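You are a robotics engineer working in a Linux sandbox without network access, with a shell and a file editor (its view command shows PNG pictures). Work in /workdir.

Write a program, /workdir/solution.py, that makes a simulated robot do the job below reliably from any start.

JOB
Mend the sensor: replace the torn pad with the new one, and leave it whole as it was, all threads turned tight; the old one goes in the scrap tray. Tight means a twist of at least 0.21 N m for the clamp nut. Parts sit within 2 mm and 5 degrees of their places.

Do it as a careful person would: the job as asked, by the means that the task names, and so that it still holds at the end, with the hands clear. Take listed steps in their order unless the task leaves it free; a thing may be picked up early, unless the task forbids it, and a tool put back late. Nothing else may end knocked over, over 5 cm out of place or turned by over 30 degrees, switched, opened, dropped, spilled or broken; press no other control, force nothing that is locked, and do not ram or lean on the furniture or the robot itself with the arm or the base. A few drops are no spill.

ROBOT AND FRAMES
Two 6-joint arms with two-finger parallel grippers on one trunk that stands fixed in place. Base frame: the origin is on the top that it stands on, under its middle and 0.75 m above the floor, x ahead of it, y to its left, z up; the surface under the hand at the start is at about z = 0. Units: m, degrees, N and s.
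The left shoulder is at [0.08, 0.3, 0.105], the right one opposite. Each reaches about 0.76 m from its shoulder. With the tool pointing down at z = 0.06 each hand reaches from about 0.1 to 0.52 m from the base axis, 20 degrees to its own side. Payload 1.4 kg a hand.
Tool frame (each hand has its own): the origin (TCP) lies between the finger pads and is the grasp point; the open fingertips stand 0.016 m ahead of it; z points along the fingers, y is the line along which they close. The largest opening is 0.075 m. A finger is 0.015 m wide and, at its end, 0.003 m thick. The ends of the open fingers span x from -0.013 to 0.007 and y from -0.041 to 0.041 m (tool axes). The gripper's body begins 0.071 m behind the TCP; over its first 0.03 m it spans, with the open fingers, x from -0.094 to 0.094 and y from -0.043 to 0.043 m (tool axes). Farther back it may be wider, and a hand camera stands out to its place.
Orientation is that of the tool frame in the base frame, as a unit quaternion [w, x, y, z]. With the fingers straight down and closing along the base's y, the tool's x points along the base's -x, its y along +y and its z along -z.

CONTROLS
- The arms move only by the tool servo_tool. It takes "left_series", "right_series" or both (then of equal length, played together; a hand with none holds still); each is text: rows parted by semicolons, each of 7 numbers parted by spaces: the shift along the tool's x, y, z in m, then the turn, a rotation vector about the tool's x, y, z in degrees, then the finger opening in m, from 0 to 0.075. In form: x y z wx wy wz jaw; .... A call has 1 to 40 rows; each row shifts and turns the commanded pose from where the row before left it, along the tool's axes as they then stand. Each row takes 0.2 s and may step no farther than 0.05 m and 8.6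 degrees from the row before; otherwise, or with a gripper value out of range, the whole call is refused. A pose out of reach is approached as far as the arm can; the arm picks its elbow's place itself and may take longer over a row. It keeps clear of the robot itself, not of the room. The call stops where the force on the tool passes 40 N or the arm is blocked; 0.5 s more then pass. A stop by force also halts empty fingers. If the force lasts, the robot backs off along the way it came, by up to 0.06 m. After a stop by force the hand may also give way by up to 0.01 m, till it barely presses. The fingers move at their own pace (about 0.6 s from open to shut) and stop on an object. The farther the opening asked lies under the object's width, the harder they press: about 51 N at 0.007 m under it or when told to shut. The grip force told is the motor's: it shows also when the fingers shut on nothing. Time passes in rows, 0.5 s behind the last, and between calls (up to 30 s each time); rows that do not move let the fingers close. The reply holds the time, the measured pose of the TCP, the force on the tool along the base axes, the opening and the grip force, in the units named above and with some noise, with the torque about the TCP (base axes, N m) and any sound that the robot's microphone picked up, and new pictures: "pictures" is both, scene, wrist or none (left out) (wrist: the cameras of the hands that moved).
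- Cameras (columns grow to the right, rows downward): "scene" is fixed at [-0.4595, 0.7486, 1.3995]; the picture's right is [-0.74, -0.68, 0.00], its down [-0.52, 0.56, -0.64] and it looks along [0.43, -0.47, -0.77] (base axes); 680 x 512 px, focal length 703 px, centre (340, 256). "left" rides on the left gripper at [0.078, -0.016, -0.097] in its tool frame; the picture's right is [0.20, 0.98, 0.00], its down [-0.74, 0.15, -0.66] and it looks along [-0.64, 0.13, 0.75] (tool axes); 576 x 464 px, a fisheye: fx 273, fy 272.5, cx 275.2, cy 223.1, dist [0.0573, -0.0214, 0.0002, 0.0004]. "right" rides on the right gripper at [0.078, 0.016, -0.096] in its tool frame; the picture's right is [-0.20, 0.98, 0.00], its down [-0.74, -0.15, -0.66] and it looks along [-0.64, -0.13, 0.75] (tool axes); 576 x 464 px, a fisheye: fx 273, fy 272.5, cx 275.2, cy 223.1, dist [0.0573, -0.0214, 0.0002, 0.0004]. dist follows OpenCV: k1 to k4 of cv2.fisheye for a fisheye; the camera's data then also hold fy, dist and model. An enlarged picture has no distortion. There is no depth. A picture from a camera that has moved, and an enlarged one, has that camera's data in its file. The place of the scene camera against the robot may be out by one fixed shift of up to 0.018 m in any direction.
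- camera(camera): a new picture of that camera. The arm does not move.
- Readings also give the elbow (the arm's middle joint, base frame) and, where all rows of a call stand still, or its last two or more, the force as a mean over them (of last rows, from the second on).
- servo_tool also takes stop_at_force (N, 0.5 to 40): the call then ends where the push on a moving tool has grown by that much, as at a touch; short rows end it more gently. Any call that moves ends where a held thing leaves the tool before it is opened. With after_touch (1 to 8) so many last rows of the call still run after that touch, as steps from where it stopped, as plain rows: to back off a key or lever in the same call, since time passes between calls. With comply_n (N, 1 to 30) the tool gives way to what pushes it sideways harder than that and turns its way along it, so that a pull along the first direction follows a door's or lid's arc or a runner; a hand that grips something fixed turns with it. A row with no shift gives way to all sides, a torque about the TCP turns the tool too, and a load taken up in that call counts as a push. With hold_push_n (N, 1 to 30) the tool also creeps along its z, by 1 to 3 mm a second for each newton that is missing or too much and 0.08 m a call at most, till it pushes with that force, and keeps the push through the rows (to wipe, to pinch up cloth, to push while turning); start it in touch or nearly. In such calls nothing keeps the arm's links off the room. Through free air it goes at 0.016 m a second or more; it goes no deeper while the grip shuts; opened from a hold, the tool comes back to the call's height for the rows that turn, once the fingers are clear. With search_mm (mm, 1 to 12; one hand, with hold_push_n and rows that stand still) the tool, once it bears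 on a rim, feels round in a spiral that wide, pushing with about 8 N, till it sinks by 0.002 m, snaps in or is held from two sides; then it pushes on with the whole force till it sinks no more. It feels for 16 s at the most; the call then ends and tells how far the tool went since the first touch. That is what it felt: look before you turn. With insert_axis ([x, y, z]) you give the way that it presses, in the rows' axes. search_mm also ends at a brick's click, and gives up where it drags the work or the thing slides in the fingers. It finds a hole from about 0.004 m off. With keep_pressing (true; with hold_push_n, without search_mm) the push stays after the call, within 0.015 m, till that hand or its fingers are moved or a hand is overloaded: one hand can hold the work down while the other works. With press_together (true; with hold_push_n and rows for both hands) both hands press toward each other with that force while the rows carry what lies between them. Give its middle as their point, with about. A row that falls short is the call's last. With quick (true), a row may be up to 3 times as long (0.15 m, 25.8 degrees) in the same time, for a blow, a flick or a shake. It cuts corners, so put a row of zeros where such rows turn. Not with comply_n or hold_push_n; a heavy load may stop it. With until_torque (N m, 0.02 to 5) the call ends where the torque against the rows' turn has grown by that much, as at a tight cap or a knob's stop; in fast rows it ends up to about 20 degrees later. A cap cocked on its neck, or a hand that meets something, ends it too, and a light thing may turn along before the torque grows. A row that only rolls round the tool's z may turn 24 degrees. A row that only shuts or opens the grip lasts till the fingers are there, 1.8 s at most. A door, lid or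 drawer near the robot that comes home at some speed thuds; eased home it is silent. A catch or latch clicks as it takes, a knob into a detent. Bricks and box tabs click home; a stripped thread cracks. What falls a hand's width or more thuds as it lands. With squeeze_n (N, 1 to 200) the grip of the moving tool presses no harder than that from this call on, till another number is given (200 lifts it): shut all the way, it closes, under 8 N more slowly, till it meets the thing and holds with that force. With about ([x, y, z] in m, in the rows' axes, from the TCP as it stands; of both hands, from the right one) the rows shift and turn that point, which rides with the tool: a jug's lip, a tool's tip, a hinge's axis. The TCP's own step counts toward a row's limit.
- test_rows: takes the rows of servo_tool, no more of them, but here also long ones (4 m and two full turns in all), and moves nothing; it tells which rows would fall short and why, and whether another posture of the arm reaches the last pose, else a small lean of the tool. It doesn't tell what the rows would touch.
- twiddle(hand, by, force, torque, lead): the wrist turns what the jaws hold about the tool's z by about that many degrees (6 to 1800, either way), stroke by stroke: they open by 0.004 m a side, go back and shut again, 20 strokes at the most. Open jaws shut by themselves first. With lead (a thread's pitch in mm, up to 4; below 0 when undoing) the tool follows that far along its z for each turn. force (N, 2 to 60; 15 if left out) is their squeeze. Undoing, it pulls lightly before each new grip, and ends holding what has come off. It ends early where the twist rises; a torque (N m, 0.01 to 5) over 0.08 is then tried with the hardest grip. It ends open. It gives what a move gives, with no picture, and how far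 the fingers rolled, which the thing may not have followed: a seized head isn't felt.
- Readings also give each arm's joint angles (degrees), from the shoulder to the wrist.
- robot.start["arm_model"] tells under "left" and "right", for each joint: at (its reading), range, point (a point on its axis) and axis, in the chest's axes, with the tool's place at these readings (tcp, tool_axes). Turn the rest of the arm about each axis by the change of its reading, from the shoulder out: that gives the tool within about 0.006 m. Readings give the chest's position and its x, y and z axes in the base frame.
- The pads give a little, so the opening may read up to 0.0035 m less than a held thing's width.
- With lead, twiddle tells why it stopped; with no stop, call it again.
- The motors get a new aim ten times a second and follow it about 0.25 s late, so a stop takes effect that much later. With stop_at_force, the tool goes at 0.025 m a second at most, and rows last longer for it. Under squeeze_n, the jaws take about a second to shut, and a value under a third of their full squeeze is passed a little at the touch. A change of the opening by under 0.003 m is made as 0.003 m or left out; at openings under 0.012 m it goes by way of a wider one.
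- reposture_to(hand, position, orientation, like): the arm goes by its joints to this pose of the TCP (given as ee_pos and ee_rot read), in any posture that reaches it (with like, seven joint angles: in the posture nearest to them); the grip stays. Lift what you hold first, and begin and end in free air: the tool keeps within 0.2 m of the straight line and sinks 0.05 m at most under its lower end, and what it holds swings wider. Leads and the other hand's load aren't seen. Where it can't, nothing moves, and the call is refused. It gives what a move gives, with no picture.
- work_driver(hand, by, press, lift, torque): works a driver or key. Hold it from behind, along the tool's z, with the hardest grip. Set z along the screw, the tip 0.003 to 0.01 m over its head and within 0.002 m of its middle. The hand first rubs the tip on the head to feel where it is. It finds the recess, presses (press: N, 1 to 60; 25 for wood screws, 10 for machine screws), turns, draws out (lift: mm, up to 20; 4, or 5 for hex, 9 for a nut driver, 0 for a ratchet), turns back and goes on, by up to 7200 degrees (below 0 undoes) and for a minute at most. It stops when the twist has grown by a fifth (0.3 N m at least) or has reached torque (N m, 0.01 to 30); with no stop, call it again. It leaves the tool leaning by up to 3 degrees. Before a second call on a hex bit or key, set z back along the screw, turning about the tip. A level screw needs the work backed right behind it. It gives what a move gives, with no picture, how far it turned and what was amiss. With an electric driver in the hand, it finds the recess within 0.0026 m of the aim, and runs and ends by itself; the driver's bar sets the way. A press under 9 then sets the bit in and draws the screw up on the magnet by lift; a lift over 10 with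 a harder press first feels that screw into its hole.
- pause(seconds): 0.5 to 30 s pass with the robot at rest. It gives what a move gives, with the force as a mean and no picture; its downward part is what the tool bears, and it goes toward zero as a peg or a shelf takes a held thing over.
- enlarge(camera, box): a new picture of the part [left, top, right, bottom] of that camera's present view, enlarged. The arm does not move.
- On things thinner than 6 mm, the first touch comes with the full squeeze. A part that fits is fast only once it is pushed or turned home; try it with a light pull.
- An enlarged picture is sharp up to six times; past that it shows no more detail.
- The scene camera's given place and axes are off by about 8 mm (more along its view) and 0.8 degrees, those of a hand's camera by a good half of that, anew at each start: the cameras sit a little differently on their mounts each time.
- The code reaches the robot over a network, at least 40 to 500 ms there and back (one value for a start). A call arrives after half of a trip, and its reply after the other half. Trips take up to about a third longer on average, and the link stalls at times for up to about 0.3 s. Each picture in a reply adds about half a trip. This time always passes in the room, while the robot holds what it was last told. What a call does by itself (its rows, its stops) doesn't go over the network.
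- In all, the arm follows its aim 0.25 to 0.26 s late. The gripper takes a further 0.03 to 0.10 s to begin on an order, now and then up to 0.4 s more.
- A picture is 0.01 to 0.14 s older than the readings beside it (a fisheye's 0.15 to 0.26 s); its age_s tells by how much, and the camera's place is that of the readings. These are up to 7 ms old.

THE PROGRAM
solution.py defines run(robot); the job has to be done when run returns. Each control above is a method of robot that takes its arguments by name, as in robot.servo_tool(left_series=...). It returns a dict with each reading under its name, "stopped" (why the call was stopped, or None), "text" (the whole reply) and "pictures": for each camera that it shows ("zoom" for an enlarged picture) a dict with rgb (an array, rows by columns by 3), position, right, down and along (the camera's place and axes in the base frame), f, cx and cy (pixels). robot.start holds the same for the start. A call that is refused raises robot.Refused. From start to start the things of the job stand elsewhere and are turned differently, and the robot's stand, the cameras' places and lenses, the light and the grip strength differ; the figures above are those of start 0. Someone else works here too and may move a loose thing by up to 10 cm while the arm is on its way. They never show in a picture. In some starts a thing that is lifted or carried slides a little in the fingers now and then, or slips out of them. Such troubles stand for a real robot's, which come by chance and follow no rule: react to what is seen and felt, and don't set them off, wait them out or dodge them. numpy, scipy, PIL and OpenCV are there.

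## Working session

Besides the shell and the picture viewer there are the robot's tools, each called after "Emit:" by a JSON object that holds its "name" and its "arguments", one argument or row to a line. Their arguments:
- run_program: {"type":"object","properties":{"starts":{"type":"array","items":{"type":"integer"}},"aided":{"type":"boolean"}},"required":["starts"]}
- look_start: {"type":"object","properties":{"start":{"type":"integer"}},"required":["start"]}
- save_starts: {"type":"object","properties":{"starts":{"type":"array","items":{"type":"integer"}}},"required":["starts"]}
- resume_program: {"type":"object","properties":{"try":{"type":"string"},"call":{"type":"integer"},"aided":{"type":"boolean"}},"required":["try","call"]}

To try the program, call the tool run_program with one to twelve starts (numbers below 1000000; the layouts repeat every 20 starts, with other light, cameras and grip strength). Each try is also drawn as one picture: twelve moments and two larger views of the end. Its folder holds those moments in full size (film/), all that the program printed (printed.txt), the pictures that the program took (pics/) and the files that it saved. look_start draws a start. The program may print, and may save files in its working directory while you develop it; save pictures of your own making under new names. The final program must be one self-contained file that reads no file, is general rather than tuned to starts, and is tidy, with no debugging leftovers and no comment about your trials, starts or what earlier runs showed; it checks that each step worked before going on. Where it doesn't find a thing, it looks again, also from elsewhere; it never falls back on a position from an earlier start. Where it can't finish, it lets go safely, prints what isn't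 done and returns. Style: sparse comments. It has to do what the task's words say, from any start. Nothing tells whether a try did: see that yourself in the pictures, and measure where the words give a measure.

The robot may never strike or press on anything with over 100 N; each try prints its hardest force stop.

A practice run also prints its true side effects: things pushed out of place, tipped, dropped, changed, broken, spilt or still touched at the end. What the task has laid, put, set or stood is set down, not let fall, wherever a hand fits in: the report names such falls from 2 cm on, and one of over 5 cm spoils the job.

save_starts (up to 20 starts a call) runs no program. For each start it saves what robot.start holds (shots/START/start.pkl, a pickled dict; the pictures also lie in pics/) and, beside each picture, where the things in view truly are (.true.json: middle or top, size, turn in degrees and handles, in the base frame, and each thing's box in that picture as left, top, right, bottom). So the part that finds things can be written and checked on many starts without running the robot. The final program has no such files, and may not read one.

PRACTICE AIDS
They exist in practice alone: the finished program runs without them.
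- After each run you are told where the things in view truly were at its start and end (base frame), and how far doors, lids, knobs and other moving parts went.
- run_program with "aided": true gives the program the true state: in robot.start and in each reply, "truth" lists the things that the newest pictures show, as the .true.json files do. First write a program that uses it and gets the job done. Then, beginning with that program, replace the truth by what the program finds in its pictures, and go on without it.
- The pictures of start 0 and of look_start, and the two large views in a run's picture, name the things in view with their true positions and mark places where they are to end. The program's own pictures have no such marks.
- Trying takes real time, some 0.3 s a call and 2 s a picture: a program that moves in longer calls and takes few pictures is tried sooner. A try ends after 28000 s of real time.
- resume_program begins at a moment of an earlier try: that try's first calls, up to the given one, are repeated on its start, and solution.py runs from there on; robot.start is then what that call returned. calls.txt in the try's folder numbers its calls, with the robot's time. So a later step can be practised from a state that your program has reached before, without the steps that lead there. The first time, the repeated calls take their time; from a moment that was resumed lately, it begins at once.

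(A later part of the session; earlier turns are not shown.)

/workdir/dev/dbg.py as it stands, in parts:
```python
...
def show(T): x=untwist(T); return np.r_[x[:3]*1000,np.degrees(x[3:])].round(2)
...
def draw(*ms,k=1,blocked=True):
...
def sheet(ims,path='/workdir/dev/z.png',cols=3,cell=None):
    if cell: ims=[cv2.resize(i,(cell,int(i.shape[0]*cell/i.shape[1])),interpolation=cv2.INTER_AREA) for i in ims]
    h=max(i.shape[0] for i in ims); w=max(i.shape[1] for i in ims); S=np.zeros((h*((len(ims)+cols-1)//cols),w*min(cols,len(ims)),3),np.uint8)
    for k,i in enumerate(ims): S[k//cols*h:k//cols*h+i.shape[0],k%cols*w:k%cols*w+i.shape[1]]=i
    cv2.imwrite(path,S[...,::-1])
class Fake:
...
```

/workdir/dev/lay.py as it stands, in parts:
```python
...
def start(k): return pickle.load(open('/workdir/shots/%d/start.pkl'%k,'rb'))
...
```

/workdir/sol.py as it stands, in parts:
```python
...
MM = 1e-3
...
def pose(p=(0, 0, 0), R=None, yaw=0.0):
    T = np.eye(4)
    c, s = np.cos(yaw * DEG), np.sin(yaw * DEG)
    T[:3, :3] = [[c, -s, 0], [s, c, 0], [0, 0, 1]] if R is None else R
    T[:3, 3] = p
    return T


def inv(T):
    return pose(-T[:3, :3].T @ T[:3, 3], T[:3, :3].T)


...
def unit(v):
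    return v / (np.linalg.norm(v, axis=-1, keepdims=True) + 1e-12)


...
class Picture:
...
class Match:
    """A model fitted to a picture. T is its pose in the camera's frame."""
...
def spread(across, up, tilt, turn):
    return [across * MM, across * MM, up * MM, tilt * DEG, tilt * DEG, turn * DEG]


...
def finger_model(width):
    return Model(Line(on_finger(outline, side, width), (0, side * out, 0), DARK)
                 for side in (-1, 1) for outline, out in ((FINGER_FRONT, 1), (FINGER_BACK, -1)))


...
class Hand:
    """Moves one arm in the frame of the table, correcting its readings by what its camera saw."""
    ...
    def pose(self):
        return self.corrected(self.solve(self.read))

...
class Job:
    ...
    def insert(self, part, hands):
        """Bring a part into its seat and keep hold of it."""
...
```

```bash
cd /workdir; ls runs/038_start197/pics; cat runs/038_start197/calls.txt | cut -c1-160; python dev/mont.py pics/a.png 3 440 $(ls runs/038_start197/pics/*zoom.png) runs/038_start197/pics/000_left.png; cat src/20_vision.py; cat dev/t_fing.py
```

```text
000_left.json
000_left.png
000_right.json
000_right.png
000_scene.json
000_scene.png
004_zoom.json
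004_zoom.png
006_zoom.json
006_zoom.png
009_zoom.json
009_zoom.png
012_zoom.json
012_zoom.png
014_zoom.json
014_zoom.png
1 2.9 s servo_tool
2 5.9 s servo_tool
3 6.5 s enlarge
4 9.3 s servo_tool
5 9.9 s enlarge
6 14.4 s servo_tool
7 14.8 s enlarge
8 20.2 s servo_tool
9 20.6 s enlarge
10 24.1 s servo_tool
11 24.6 s enlarge
12 27.9 s servo_tool
13 29.1 s servo_tool
14 32.6 s servo_tool
15 33.8 s servo_tool
# ---------------------------------------------------------------- pictures and edge matching

ANY, BLUE, NOT_BLUE, DARK, LIGHT = range(5)


class Picture:
    def __init__(self, data):
        self.rgb = np.asarray(data['rgb'], np.float32)
        self.size = np.array(self.rgb.shape[1::-1])
        self.f = np.array([data['f'], data.get('fy', data['f'])])
        self.c = np.array([data['cx'], data['cy']]) - 0.5
        self.poly = [*data['dist'][::-1], 1] if data.get('model') == 'fisheye' else None
        axes = np.array([data['right'], data['down'], data['along']]).T
        self.given = pose(data['position'], Rotation.from_matrix(axes).as_matrix())
        self.pose = self.given
        self.blocked, self.screens = np.zeros(self.rgb.shape[:2], np.uint8), []

    def project(self, P):
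        if self.poly is None:
            return P[..., :2] / np.maximum(P[..., 2:], 1e-4) * self.f + self.c
        r = np.linalg.norm(P[..., :2], axis=-1, keepdims=True) + 1e-12
        a = np.arctan2(r, P[..., 2:])
        return P[..., :2] / r * a * np.polyval(self.poly, a * a) * self.f + self.c

    def sample(self, uv):
        grid = uv.astype(np.float32).reshape(uv.shape[0], -1, 2)
        out = cv2.remap(self.rgb, grid, None, cv2.INTER_LINEAR, borderMode=cv2.BORDER_REPLICATE)
        return out.reshape(*uv.shape[:-1], 3)

    def sees(self, P):
        uv = self.project(P)
        inside = ((uv > 3) & (uv < self.size - 4)).all(-1)
        inside &= P[..., 2] > 0.42 * np.linalg.norm(P, axis=-1)
        ij = np.clip(uv, 0, self.size - 1).astype(int)
        return inside & (self.blocked[ij[..., 1], ij[..., 0]] == 0)

    def block(self, P, margin=3):
        """Mask the convex hull of points given in the camera's frame."""
        ahead = P[P[:, 2] > 0.005]
        if len(ahead):
            hull = cv2.convexHull(np.clip(self.project(ahead), -5000, 5000).round().astype(np.int32))
            cv2.fillConvexPoly(self.blocked, hull, 1)
            cv2.polylines(self.blocked, [hull], True, 1, 2 * margin)


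class Prism:
    """Upright prism whose outline is a rounded rectangle."""

    def __init__(self, length, width, radius, bottom, top, at=(0, 0)):
        self.half = np.array([length, width]) * MM / 2
        self.radius, self.bottom, self.top = radius * MM, bottom * MM, top * MM
        self.at = np.array(at) * MM

    def outline(self, step):
        points, normals, core = [], [], self.half - self.radius
        for k, corner in enumerate([(1, 1), (-1, 1), (-1, -1), (1, -1)]):
            n = max(int(self.radius * np.pi / 2 / step), 0 if core.max() > 1e-6 else 4)
            a = (k + (np.arange(n) + 0.5) / max(n, 1)) * np.pi / 2
            arc = np.c_[np.cos(a), np.sin(a)]
            out = np.round([np.cos((k + 1) * np.pi / 2), np.sin((k + 1) * np.pi / 2)])
            along = np.array([-out[1], out[0]]) * core
            n = int(2 * np.linalg.norm(along) / step)
            side = np.outer((np.arange(n) + 0.5) / max(n, 1) * 2 - 1, along)
            points += [core * corner + self.radius * arc, out * self.half + side]
            normals += [arc, np.tile(out, (n, 1))]
        return np.vstack(points) + self.at, np.vstack(normals)

    def distance(self, xy):
        q = abs(xy - self.at) - self.half + self.radius
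        return np.linalg.norm(np.maximum(q, 0), axis=-1) + np.minimum(q.max(-1), 0) - self.radius

    def hides(self, P, eye, grow):
        d = eye - P
        t = (np.array([self.bottom, self.top]) - P[:, 2:]) / np.where(abs(d[:, 2:]) < 1e-9, 1e-9, d[:, 2:])
        t = np.clip(np.sort(t, 1), 0, 1)
        steps = t[:, :1] + (t[:, 1:] - t[:, :1]) * np.linspace(0, 1, 12)
        gap = self.distance(P[:, None, :2] + steps[..., None] * d[:, None, :2]).min(1)
        return (t[:, 1] > t[:, 0] + 1e-4) & (gap < grow)

    def corners(self):
        xy = self.outline(4 * MM)[0]
        return np.vstack([np.c_[xy, np.full(len(xy), z)] for z in (self.bottom, self.top)])


def disc(diameter, bottom, top, at=(0, 0)):
    return Prism(diameter, diameter, diameter / 2, bottom, top, at)


class Rim:
    """Edge of a prism: its 'top', the 'far' or 'near' half of that, its 'foot', or the 'face' that is in view.

    kind tells how the inside of the outline differs from the outside.
    """

    def __init__(self, prism, part, kind, weight=1.0, step=2.0):
        self.prism, self.part, self.kind, self.weight = prism, part, kind, weight
        self.xy, self.out = prism.outline(step * MM)

    def samples(self, eye):
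        near = ((eye[:2] - self.xy) * self.out).sum(1) > 0
        grazing = 0.15 * np.linalg.norm(eye[:2] - self.prism.at)
        above, below = eye[2] > self.prism.top + grazing, eye[2] < self.prism.bottom - grazing
        keep = {'top': near | above, 'foot': near | below, 'far': ~near, 'near': near,
                'face': np.full(len(near), above or below)}[self.part]
        low = self.part == 'foot' or self.part == 'face' and below
        z = np.full(keep.sum(), self.prism.bottom if low else self.prism.top)
        out = np.c_[self.out[keep], 0 * z]
        return np.c_[self.xy[keep], z], np.cross([0, 0, 1], out), out


class Flank:
    """The two upright outlines of a cylinder."""

    def __init__(self, prism, kind, weight=1.0, step=1.5):
        self.prism, self.kind, self.weight = prism, kind, weight
        self.z = np.arange(prism.bottom + MM, prism.top - 0.5 * MM, step * MM)

    def samples(self, eye):
        toward = eye[:2] - self.prism.at
        c = min(self.prism.radius / (np.linalg.norm(toward) + 1e-9), 1.0)
        z = self.z if c < 0.7 else self.z[:0]
        a = np.arctan2(toward[1], toward[0]) + np.repeat([-1, 1], len(z)) * np.arccos(c)
        out = np.c_[np.cos(a), np.sin(a), 0 * a]
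        P = np.c_[self.prism.at + self.prism.radius * out[:, :2], np.tile(z, 2)]
        return P, np.tile([0.0, 0.0, 1.0], (len(P), 1)), out


class Line:
    """Polyline with a fixed outward direction."""
    prism = None

    def __init__(self, corners, out, kind, weight=1.0, step=1.0):
        corners = np.array(corners, float)
        s = np.r_[0, np.cumsum(np.linalg.norm(np.diff(corners, axis=0), axis=1))]
        t = np.arange(0, s[-1], step)
        P = np.array([np.interp(t, s, c) for c in corners.T]).T * MM
        self.data = (P[1:] + P[:-1]) / 2, unit(np.diff(P, axis=0)), np.tile(out, (len(P) - 1, 1))
        self.kind, self.weight = kind, weight

    def samples(self, eye):
        return self.data


class Model:
    def __init__(self, edges, solids=()):
        self.edges, self.solids = list(edges), list(solids)

    def __add__(self, other):
        return Model(self.edges + other.edges, self.solids + other.solids)

    def samples(self, eye):
        """Rows of point, tangent, outward direction, kind, weight and edge number."""
        rows = []
        for i, edge in enumerate(self.edges):
            P, tangent, out = edge.samples(eye)
            keep = np.ones(len(P), bool)
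            for solid in self.solids:
                if solid is not edge.prism and len(P) and solid.top > min(P[:, 2].min(), eye[2]) + 0.2 * MM:
                    keep &= ~solid.hides(P, eye, 0.4 * MM)
            rows.append(np.c_[P, tangent, out, np.tile([edge.kind, edge.weight, i], (len(P), 1))][keep])
        return np.vstack(rows)

    def visible(self, picture, T):
        rows = self.samples(inv(T)[:3, 3])
        for camera, prism in picture.screens:
            rows = rows[~prism.hides(apply(camera @ T, rows[:, :3]), camera[:3, 3], 2 * MM)]
        return rows[picture.sees(apply(T, rows[:, :3]))]

    def rate(self, rows, good):
        return np.average(good, weights=rows[:, 10])


class Box(Model):
    def rate(self, rows, good):
        """Each side has to show, or any corner would pass for the box."""
        sides = [good[rows[:, 6:8] @ way > 0.8] for way in ((1, 0), (0, 1), (-1, 0), (0, -1))]
        return min(super().rate(rows, good), *((side.sum() + 3) / (len(side) + 5) + 0.2 for side in sides))


def edge_candidates(picture, rows, T, reach):
    """Offsets and strengths of the three best edges across each projected sample."""
    P = rows[:, :3]
    uv = picture.project(apply(T, P))
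    t = unit(picture.project(apply(T, P + 1e-4 * rows[:, 3:6])) - uv)
    n = np.c_[t[:, 1], -t[:, 0]]
    outward = picture.project(apply(T, P + 1e-4 * rows[:, 6:9])) - uv
    n *= np.where((outward * n).sum(1, keepdims=True) < 0, -1, 1)
    s = np.arange(-reach - 4, reach + 4.01, 0.5)
    grid = s[:, None, None] * n[:, None, None] + np.arange(-2, 3)[:, None] * t[:, None, None]
    profile = picture.sample(uv[:, None, None] + grid).mean(2)
    slope = 2 * gaussian_filter1d(profile, 1.6, axis=1, order=1, mode='nearest')
    light, blue = slope @ [0.3, 0.55, 0.15], (slope[..., 2] - slope[..., 0]) / 2
    size = np.hypot(light, blue)
    kind = rows[:, 9:10]
    r = np.select([kind == BLUE, kind == NOT_BLUE, kind == DARK, kind == LIGHT],
                  [np.minimum(size, -3 * blue), np.minimum(size, 3 * blue), light, -light], size)
    r = r / np.sqrt(gaussian_filter1d(profile.mean(-1), 3, axis=1) / 100 + 0.1)
    before, mid, after = r[:, 6:-8], r[:, 7:-7], r[:, 8:-6]
    peak = np.where((mid > before) & (mid >= after) & (mid > np.clip(2 * np.median(abs(r)), 0.9, 1.5)), mid, 0)
    best = np.arange(len(r))[:, None], np.argsort(-peak, 1)[:, :3]
    bend = np.minimum(before[best] - 2 * mid[best] + after[best], -1e-6)
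    return uv, n, s[7:-7][best[1]] + 0.25 * (before - after)[best] / bend * (peak[best] > 0), peak[best]


class Match:
    """A model fitted to a picture. T is its pose in the camera's frame."""

    def __init__(self, picture, model, T, spread, reaches=(12, 6, 3, 2)):
        self.picture, self.model = picture, model
        self.T, self.quality, self.count = T, 0.0, 0
        self.rows, self.good = np.zeros((0, 12)), np.zeros(0, bool)
        prior = np.diag(np.array(spread, float) ** -2)
        for reach in reaches:
            rows = model.visible(picture, self.T)
            if len(rows) < 12:
                self.quality = 0.0
                return
            uv, n, offset, strength = edge_candidates(picture, rows, self.T, reach)
            merit = strength / (strength.max(1, keepdims=True) + 1e-6) * np.minimum(strength / 6, 1)
            P, each = rows[:, :3], np.arange(len(rows))
            for scale in np.maximum(reach * np.array([1, 0.7, 0.5, 0.35, 0.25]), 0.6):
                at = picture.project(apply(self.T, P))
                shift = np.array([((picture.project(apply(self.T, P + d)) - at) * n).sum(1)
                                  for d in np.eye(3) * 1e-5]).T / 1e-5
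                J = np.c_[shift, np.cross(P, shift)]
                miss = offset - ((at - uv) * n).sum(1, keepdims=True)
                likely = merit / (1 + (miss / scale) ** 2) ** 2
                pick = each, likely.argmax(1)
                w = likely[pick] * rows[:, 10] / (2 * scale) ** 2
                H = J.T @ (J * w[:, None]) + prior
                pull = J.T @ (w * miss[pick]) - prior @ untwist(inv(T) @ self.T)
                self.T = self.T @ twist(np.linalg.solve(H, pull))
            self.rows = rows
            self.good = (abs(miss[pick]) < max(1.2, reach / 3)) & (strength[pick] > 0)
            self.quality, self.count = model.rate(rows, self.good), int(self.good.sum())

    @property
    def score(self):
        """The quality, discounted where few edges are in view."""
        return self.quality * self.rows[:, 10].sum() / (self.rows[:, 10].sum() + 20)


def spread(across, up, tilt, turn):
    return [across * MM, across * MM, up * MM, tilt * DEG, tilt * DEG, turn * DEG]


import sys; sys.path[:0]=['dev','.']
from dbg import *
import pickle,harness
ims=[]
for h in('left','right'):
    V=[]
    for s in range(20):
        st=pickle.load(open(f'shots/{s}/start.pkl','rb')); H=Hand(Fake(st),h)
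        m=H.find_fingers(H.prepare(st['pictures'][h])); V.append([*show(inv(m.T))[:3]-show(H.given_mount)[:3],*show(inv(m.T)@inv(H.given_mount))[3:],m.quality])
    V=np.array(V); print(h,V.mean(0),V.std(0),V[:,6].min())
L=harness.load('runs/006_start4'); Hs={h:Hand(Fake(L[0][2]),h) for h in('left','right')}
for n,kw,r in L:
    if 'clock' in r: [H.note(r) for H in Hs.values()]
    if n=='enlarge' and kw['camera'] in Hs and Hs[kw['camera']].width>.01:
        H=Hs[kw['camera']]; m=H.find_fingers(H.prepare(r['pictures']['zoom'])); print(H.name,H.width,show(inv(m.T))[:3]-show(H.given_mount)[:3],show(inv(m.T)@inv(H.given_mount))[3:],round(m.quality,2))
        H.mount=inv(m.T); m.picture.blocked=H.prepare(r['pictures']['zoom']).blocked; ims.append(draw(m))
sheet([ims[0],ims[3],ims[5]])
```

View /workdir/pics/a.png

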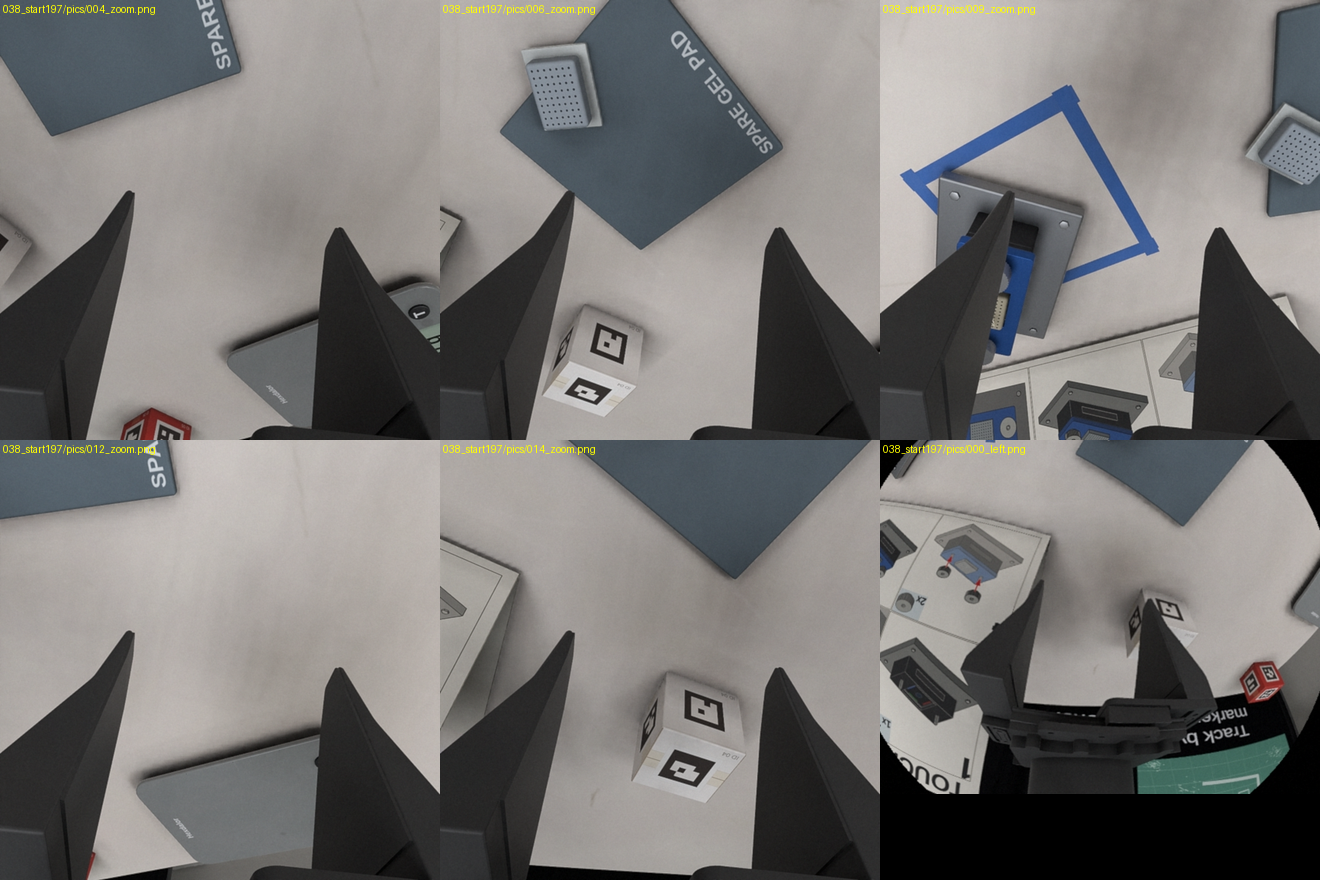

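Emit:
{"name": "save_starts", "arguments": {
  "starts": [197]
}}

```text
shots/197: start.pkl, pics/000_scene.true.json, pics/000_right.true.json, pics/000_left.true.json
```

```bash
cd /workdir; cat dev/dbg.py; cat runs/038_start197/pics/004_zoom.json; echo; cat runs/038_start197/pics/000_left.json; ls shots | wc -l; ls runs | wc -l
```

```text
import numpy as np, cv2
from sol import *
np.set_printoptions(precision=2,suppress=True,linewidth=170)
def show(T): x=untwist(T); return np.r_[x[:3]*1000,np.degrees(x[3:])].round(2)
def sx(x): return np.r_[x[:3]*1000,np.degrees(x[3:])].round(2)
def truth(r,name): return [t for t in r['truth'] if t['name']==name]
def draw(*ms,k=1,blocked=True):
    pic=ms[0].picture
    im=pic.rgb.astype(np.uint8).copy()
    if blocked: cv2.drawContours(im,cv2.findContours(pic.blocked.copy(),cv2.RETR_LIST,cv2.CHAIN_APPROX_NONE)[0],-1,(90,90,0),1)
    im=cv2.resize(im,None,fx=k,fy=k,interpolation=cv2.INTER_CUBIC)
    for m in ms:
        for g,u in zip(m.good,pic.project(apply(m.T,m.rows[:,:3]))):
            cv2.circle(im,tuple(((u+.5)*k-.5).round().astype(int).tolist()),1,(0,255,0) if g else (255,0,0),-1)
    cv2.putText(im,' '.join('%.2f'%m.quality for m in ms),(5,im.shape[0]-8),0,.6,(255,255,0),1)
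    return im
def sheet(ims,path='/workdir/dev/z.png',cols=3,cell=None):
    if cell: ims=[cv2.resize(i,(cell,int(i.shape[0]*cell/i.shape[1])),interpolation=cv2.INTER_AREA) for i in ims]
    h=max(i.shape[0] for i in ims); w=max(i.shape[1] for i in ims); S=np.zeros((h*((len(ims)+cols-1)//cols),w*min(cols,len(ims)),3),np.uint8)
    for k,i in enumerate(ims): S[k//cols*h:k//cols*h+i.shape[0],k%cols*w:k%cols*w+i.shape[1]]=i
    cv2.imwrite(path,S[...,::-1])
class Fake:
    def __init__(s,start): s.start=start
def brief(r): return ' | '.join(l for l in r['text'].split('\n') if not l.startswith(('chest','left_e','right_e','left_j','right_j','left joints','right joints')))
{"position": [0.1733, 0.374, 0.2533], "right": [-0.7913, 0.6113, 0.001], "down": [0.4601, 0.5945, 0.6595], "along": [0.4026, 0.5223, -0.7517], "f": 517.1, "cx": 292.2, "cy": 327.4, "age_s": 0.179}
{"position": [0.3228, 0.2809, 0.2217], "right": [-0.2107, 0.9775, -0.0106], "down": [0.7307, 0.1647, 0.6625], "along": [0.6494, 0.1319, -0.749], "f": 273.0, "cx": 275.2, "cy": 223.1, "fy": 272.5, "dist": [0.0573, -0.0214, 0.0002, 0.0004], "model": "fisheye", "age_s": 0.183}21
187
```

```bash
cd /workdir; cat > dev/t_fg.py <<'E'
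import sys; sys.path[:0]=['dev','.']
from dbg import *
import pickle,json,glob
from PIL import Image
def load(p):
    d=json.load(open(p[:-4]+'.json')); d['rgb']=np.array(Image.open(p).convert('RGB')); return d
st=pickle.load(open('shots/197/start.pkl','rb')); H=Hand(Fake(st),'left'); print(H.width, show(H.given_mount))
pic=Picture(load('runs/038_start197/pics/012_zoom.png'))
model, guess = finger_model(0.075), inv(H.given_mount)
starts = [guess @ pose(np.array([x, y, z]) * MM) for x, z in ((0, 0), (4, 4), (-4, -4), (4, -4), (-4, 4)) for y in (-4, 0, 4)]
rough = [Match(pic, model, T, spread(5, 5, 0.05, 0.05), (14, 7, 3)) for T in starts]
print([round(m.quality,2) for m in rough])
b=max(rough,key=lambda m:m.quality)
m = Match(pic, model, b.T, spread(3, 3, 0.3, 0.3), (4, 2, 2)); print(m.quality, show(inv(guess)@m.T))
m0=Match(pic, model, guess, spread(.001,.001,.001,.001),(2,))
m2=max((Match(pic, model, T, spread(8, 8, 2, 2), (30,20,14, 7, 3,2)) for T in starts),key=lambda m:m.quality); print(m2.quality, show(inv(guess)@m2.T))
sheet([draw(m0),draw(m),draw(m2)])
E
python dev/t_fg.py
```

```text
0.0751 [ 76.38 -15.64 -94.64 -34.31 -27.98  74.69]
[np.float64(0.28), np.float64(0.36), np.float64(0.39), np.float64(0.15), np.float64(0.16), np.float64(0.16), np.float64(0.13), np.float64(0.36), np.float64(0.4), np.float64(0.39), np.float64(0.38), np.float64(0.05), np.float64(0.32), np.float64(0.38), np.float64(0.89)]
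0.9680851063829787 [-11.27   6.87   8.19  -0.13  -0.32   0.14]
0.9627659574468085 [-11.38   6.86   8.15  -0.21  -0.93   0.15]
```

View /workdir/dev/z.png

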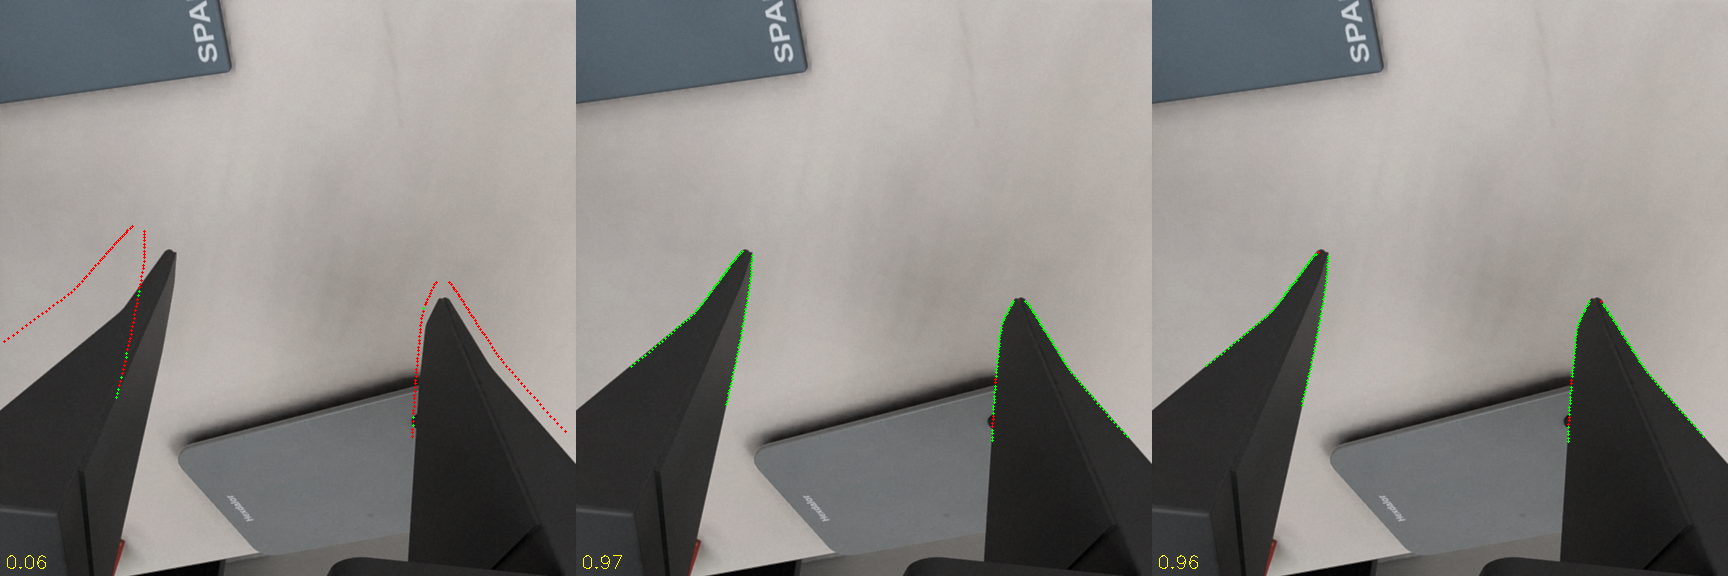

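```bash
cd /workdir; cat > dev/t_fg2.py <<'E'
import sys; sys.path[:0]=['dev','.']
from dbg import *
import pickle,json,glob,time,os,re
from PIL import Image
def load(p):
    d=json.load(open(p[:-4]+'.json')); d['rgb']=np.array(Image.open(p).convert('RGB')); return d
st=pickle.load(open('shots/197/start.pkl','rb')); G=inv(Hand(Fake(st),'left').given_mount)
def old(pic,model,guess):
    starts = [guess @ pose(np.array([x, y, z]) * MM) for x, z in ((0, 0), (4, 4), (-4, -4), (4, -4), (-4, 4)) for y in (-4, 0, 4)]
    rough = [Match(pic, model, T, spread(5, 5, 0.05, 0.05), (14, 7, 3)) for T in starts]
    return Match(pic, model, max(rough, key=lambda m: m.quality).T, spread(3, 3, 0.3, 0.3), (4, 2, 2)),rough
def new(pic,model,guess):
    starts = [guess @ pose(np.array(shift) * MM) for shift in product((0, -10, 10), repeat=3)]
    rough = [Match(pic, model, T, spread(8, 8, 0.05, 0.05), (32, 16, 7, 3)) for T in starts]
    return Match(pic, model, max(rough, key=lambda m: m.count).T, spread(3, 3, 0.3, 0.3), (4, 2, 2)),rough
model=finger_model(0.075); rng=np.random.default_rng(int(sys.argv[1])); seen=set(); E=[]; bad=0;n=0;t=0; few=[]
for d in sorted(glob.glob('runs/0[23]*_start*'))[::-1]:
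    s=int(d.split('start')[1]); p=d+'/pics/004_zoom.png'
    if s in seen or not os.path.exists(p) or s<100 or s%2!=int(sys.argv[1]): continue
    seen.add(s); pic=Picture(load(p)); m,r=new(pic,model,G)
    e=show(inv(G)@m.T); E.append([*e,m.quality])
    if m.quality<0.85: print(d,round(m.quality,2),e); continue
    for k in range(3):
        g=m.T@pose(unit(rng.normal(size=3))*rng.uniform(.015,.026)); g[:3,:3]=G[:3,:3]
        t0=time.time(); m2,r=new(pic,model,g); t+=time.time()-t0; n+=1; few.append(sum(x.quality>.75 for x in r))
        x=show(inv(m.T)@m2.T)
        if abs(x[:3]).max()>.5: bad+=1; print('BAD',d,round(m2.quality,2),x,show(inv(m.T)@g)[:3])
E=np.array(E); print(len(E),E.mean(0),E.std(0),'max',np.sort(np.linalg.norm(E[:,:3],axis=1))[-5:],'minq',E[:,6].min()); print(bad,n,t/n,np.percentile(few,[0,10,50]))
E
export OMP_NUM_THREADS=1; python dev/t_fg2.py 0 & python dev/t_fg2.py 1; wait
```

```text
BAD runs/038_start188 0.42 [  9.33  -8.11 -17.19   0.17   0.03  -0.17] [  6.96 -24.21   0.57]
BAD runs/038_start172 0.52 [ 3.52 -2.69 -6.13  0.18  0.05 -0.18] [  5.72 -19.2  -11.45]
BAD runs/037_start186 0.48 [-6.56  4.72 10.98 -0.12  0.18  0.23] [-9.87 22.1  -3.76]
BAD runs/037_start186 0.54 [-8.66 -2.57 13.35  0.16  0.35 -0.15] [-12.51 -21.26   7.22]
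BAD runs/037_start178 0.28 [ 16.26   7.21 -20.    -0.05   0.17   0.09] [ 6.69 24.66 -0.26]
BAD runs/034_start124 0.4 [  8.13  -5.93 -13.42   0.11   0.15  -0.22] [24.9  -1.16 -6.49]
BAD runs/033_start174 0.48 [-9.63  7.8  17.14 -0.25  0.25  0.22] [-7.94 23.18  2.28]
BAD runs/033_start170 0.43 [  8.01  -5.41 -11.56   0.04   0.16  -0.08] [ -0.82 -21.32  -6.86]
BAD runs/033_start166 0.45 [  9.86   3.87 -18.45  -0.26   0.16   0.08] [25.19  2.85 -5.47]
BAD runs/033_start166 0.28 [-21.19 -12.6   15.65  -0.09   0.18  -0.11] [ -6.25 -23.53   3.89]
BAD runs/032_start144 0.53 [-6.93 -2.6  11.93  0.07  0.45 -0.21] [ -5.2  -22.31   1.96]
BAD runs/029_start122 0.54 [ 10.1   -6.48 -14.35   0.12   0.29  -0.21] [ 17.49 -15.72   2.82]
BAD runs/026_start108 0.56 [-3.71  3.1   7.65 -0.4  -0.14  0.39] [-16.81  17.26  -5.77]
39 [-2.7   0.08  1.42  0.08 -0.19 -0.03  0.96] [3.67 2.82 3.82 0.16 0.08 0.14 0.04] max [10.22 10.69 10.83 11.73 12.53] minq 0.8709677419354839
13 117 0.770106071080917 [0. 0. 4.]
BAD runs/038_start191 0.54 [-6.07 -1.66  9.19  0.02  0.26 -0.09] [ -6.54 -20.96   2.13]
BAD runs/037_start185 0.46 [-9.78 -3.79 17.16  0.23  0.24 -0.5 ] [ -5.04 -21.63  -1.61]
BAD runs/037_start181 0.55 [-3.73  3.16  6.59 -0.19  0.21  0.1 ] [-14.31  18.96  -2.76]
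BAD runs/032_start151 0.4 [  7.32  -5.99 -13.14   0.08   0.2   -0.11] [  9.06 -19.96 -13.03]
BAD runs/030_start133 0.36 [-16.25  -6.48  19.7   -0.35   0.17   0.25] [-10.97 -22.63  -3.67]
BAD runs/029_start123 0.53 [-6.32 -1.58  9.57  0.13  0.33 -0.27] [-10.91 -20.89  -5.56]
BAD runs/026_start109 0.43 [  8.68  -6.07 -14.05  -0.02   0.23  -0.11] [23.88 -3.46 -7.99]
BAD runs/026_start105 0.44 [ 12.39   3.51 -22.24  -0.24   0.13   0.26] [  6.13  19.19 -16.29]
37 [-3.67  1.09  2.83  0.01 -0.2   0.03  0.95] [3.99 3.   4.42 0.16 0.09 0.14 0.03] max [12.15 12.25 14.56 14.72 15.54] minq 0.8670212765957447
8 111 0.8202674968822582 [0. 1. 4.]
```

```bash
cd /workdir; cp -r src src_v12; python - <<'E'
import sys; sys.path.insert(0,'/workdir/dev'); from ed import F
with F('40_hand.py') as f:
    f.rep('''        starts = [guess @ pose(np.array([x, y, z]) * MM)
                  for x, z in ((0, 0), (4, 4), (-4, -4), (4, -4), (-4, 4)) for y in (-4, 0, 4)]
        rough = [Match(picture, model, T, spread(5, 5, 0.05, 0.05), (14, 7, 3)) for T in starts]
        match = Match(picture, model, max(rough, key=lambda m: m.quality).T, spread(3, 3, 0.3, 0.3), (4, 2, 2))
''','''        shifts = np.array(list(product((-10, 0, 10), range(-14, 15, 7), (-10, 0, 10)))) * MM
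        rough = [Match(picture, model, guess @ pose(x), spread(8, 8, 0.05, 0.05), (32, 16, 7, 3)) for x in shifts]
        match = Match(picture, model, max(rough, key=lambda m: m.count).T, spread(3, 3, 0.3, 0.3), (4, 2, 2))
''')
E
dev/build.sh; sed -i 's/for shift in product((0, -10, 10), repeat=3)/for shift in product((-10, 0, 10), range(-14, 15, 7), (-10, 0, 10))/' dev/t_fg2.py; export OMP_NUM_THREADS=1; python dev/t_fg2.py 0 & python dev/t_fg2.py 1; wait; cat src/35_search.py | head -90
```

```text
BAD runs/026_start109 0.42 [ 4.94 -3.43 -7.83 -0.02  0.18 -0.06] [23.88 -3.46 -7.99]
37 [-3.67  1.09  2.83  0.01 -0.2   0.03  0.95] [3.99 3.   4.42 0.16 0.09 0.14 0.03] max [12.15 12.25 14.56 14.72 15.55] minq 0.8670212765957447
1 111 1.3020838831996058 [0. 3. 7.]
BAD runs/038_start188 0.5 [ 3.16 -2.84 -5.74  0.21 -0.04 -0.23] [  6.96 -24.21   0.57]
BAD runs/037_start178 0.51 [-3.76  3.2   7.24 -0.23  0.24  0.25] [ 6.69 24.66 -0.26]
BAD runs/033_start174 0.51 [-7.12  5.8  12.73 -0.13  0.13  0.17] [-7.94 23.18  2.28]
BAD runs/033_start166 0.42 [ 3.69 -0.07  4.67  0.    0.25 -0.18] [25.19  2.85 -5.47]
BAD runs/033_start166 0.54 [-4.76 -1.98  8.51  0.02  0.24 -0.29] [ -6.25 -23.53   3.89]
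39 [-2.7   0.08  1.42  0.08 -0.19 -0.03  0.96] [3.67 2.82 3.82 0.16 0.08 0.14 0.04] max [10.22 10.69 10.83 11.73 12.53] minq 0.8709677419354839
5 117 1.320159484178592 [0. 2. 6.]
# ---------------------------------------------------------------- finding the parts

CELL = 1.5 * MM


class Plan:
    """A picture laid out on a level plane, as if seen from straight above."""

    def __init__(self, picture, height):
        self.height, self.eye = height, picture.pose[:3, 3]
        self.xy = self.eye[:2] + np.moveaxis(np.mgrid[-200:200, -200:200], 0, -1) * CELL
        P = apply(inv(picture.pose), np.dstack([self.xy, np.full(self.xy.shape[:2], height)]))
        self.rgb, self.seen = picture.sample(picture.project(P)), picture.sees(P)
        self.rgb *= 128 / np.median(self.rgb[self.seen], 0) if self.seen.any() else 1

    def tint(self, channel, against):
        return (self.rgb[..., channel] - self.rgb[..., against]) / (self.rgb.sum(-1) + 30)

    def blue(self):
        return (self.tint(2, 0) - 0.1) / 0.15

    def red(self):
        return (self.tint(0, 1) - 0.1) / 0.15

    def dark(self):
        return (65 - self.rgb.mean(-1)) / 25

    def edges(self):
        shade = cv2.GaussianBlur(np.log(self.rgb.mean(-1) + 20), (0, 0), 0.6)
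        return np.hypot(*np.gradient(shade)) / 0.06

    @staticmethod
    def stamp(yaw, size):
        """Coordinates, in a turned thing's own frame, of the cells around it."""
        n = int(size / CELL)
        return np.moveaxis(np.mgrid[-n:n + 1, -n:n + 1], 0, -1) * CELL @ pose(yaw=yaw)[:2, :2]

    def peaks(self, feature, template, yaws, hidden=0.0):
        """Scores and poses of the best places for a template that tells where the feature is and is not."""
        feature = np.where(self.seen, np.clip(feature, 0, 1), hidden).astype(np.float32)
        scores = []
        for yaw in yaws:
            on, off = template(self.stamp(yaw, 0.105))
            scores.append(cv2.filter2D(feature, -1, on / on.sum() - off / off.sum(), borderType=cv2.BORDER_CONSTANT))
        best, turn = np.max(scores, 0), np.argmax(scores, 0)
        return [(best[i, j], pose((*self.xy[i, j], self.height), yaw=yaws[turn[i, j]]))
                for i, j in np.argwhere((best == cv2.dilate(best, np.ones((21, 21)))) & (best > 0.3))]

    def outlines(self, part, centre, radius):
        """The poses within a circle where a part's edges fit best, one for each tile and rest, the best last.

        The part's middle lies on the plane. Directions are compared as doubled angles.
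        """
        dx, dy = np.gradient(cv2.GaussianBlur(np.log(self.rgb + 20), (0, 0), 0.5), axis=(0, 1))
        grain = ((dx + 1j * dy) ** 2).mean(-1)
        grain = (grain * self.seen / (abs(grain) + 0.03 ** 2)).astype(np.complex64)
        grain, found = np.dstack([grain.real, grain.imag]), []
        usable = self.seen & (np.linalg.norm(self.xy - centre, axis=-1) < radius)
        for i, j in product(range(5, 320, 30), repeat=2):
            tile, around = np.s_[i + 30:i + 60, j + 30:j + 60], grain[i:i + 90, j:j + 90]
            for rest in part.rests if usable[tile].any() else ():
                T = pose((*self.xy[tile][15, 15], self.height)) @ rest @ pose(-part.middle(pose()))
                if abs(T[:3, 2] @ unit(T[:3, 3] - self.eye)) >= part.least_facing:
                    stencil = self.stencil(part.model(), T, self.xy[tile][15, 15])
                    score = cv2.matchTemplate(around, stencil, cv2.TM_CCORR) * usable[tile]
                    at = np.unravel_index(score.argmax(), score.shape)
                    found.append((score[at], pose((*(np.array(at) - 15) * CELL, 0)) @ T))
        return [T for _, T in sorted(found, key=lambda item: item[0])]

    def stencil(self, model, T, centre):
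        rows = model.samples(apply(inv(T), self.eye))
        rays = apply(T, rows[:, :3] + np.array([0, 1e-4])[:, None, None] * rows[:, 3:6]) - self.eye
        at, ahead = (self.eye[:2] + rays[..., :2] * (self.height - self.eye[2]) / rays[..., 2:] - centre) / CELL + 30
        along, cells = unit(ahead - at) @ [1, 1j], np.clip(at, 0, 59.99)
        stencil = np.zeros((61, 61), np.complex64)
        for corner in np.ndindex(2, 2):
            share = abs(cells % 1 + corner - 1).prod(1)
            np.add.at(stencil, tuple((cells.astype(int) + corner).T), -along ** 2 * share * rows[:, 10])
        mass = abs(stencil).sum() * np.linalg.norm(stencil) * 8
        return np.dstack([stencil.real, stencil.imag]) / np.sqrt(mass)

    def bare(self):
        """Cells that show nothing but the table."""
        coloured = np.maximum(abs(self.tint(2, 0)), abs(self.tint(0, 1))) > 0.05
        busy = (coloured | (self.edges() > 1) | (self.rgb.mean(-1) < 65)).astype(np.float32)
        return self.seen & (cv2.blur(busy, (3, 3)) < 0.3)


def on_plane(picture, uv, height):
    """Where pixels of an enlarged picture lie on a level plane."""
```

```bash
cd /workdir; cp sol.py solution.py; cp sol.py dev/sol_v13.py; awk 'length>120' solution.py | wc -l
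```

```text
0
```

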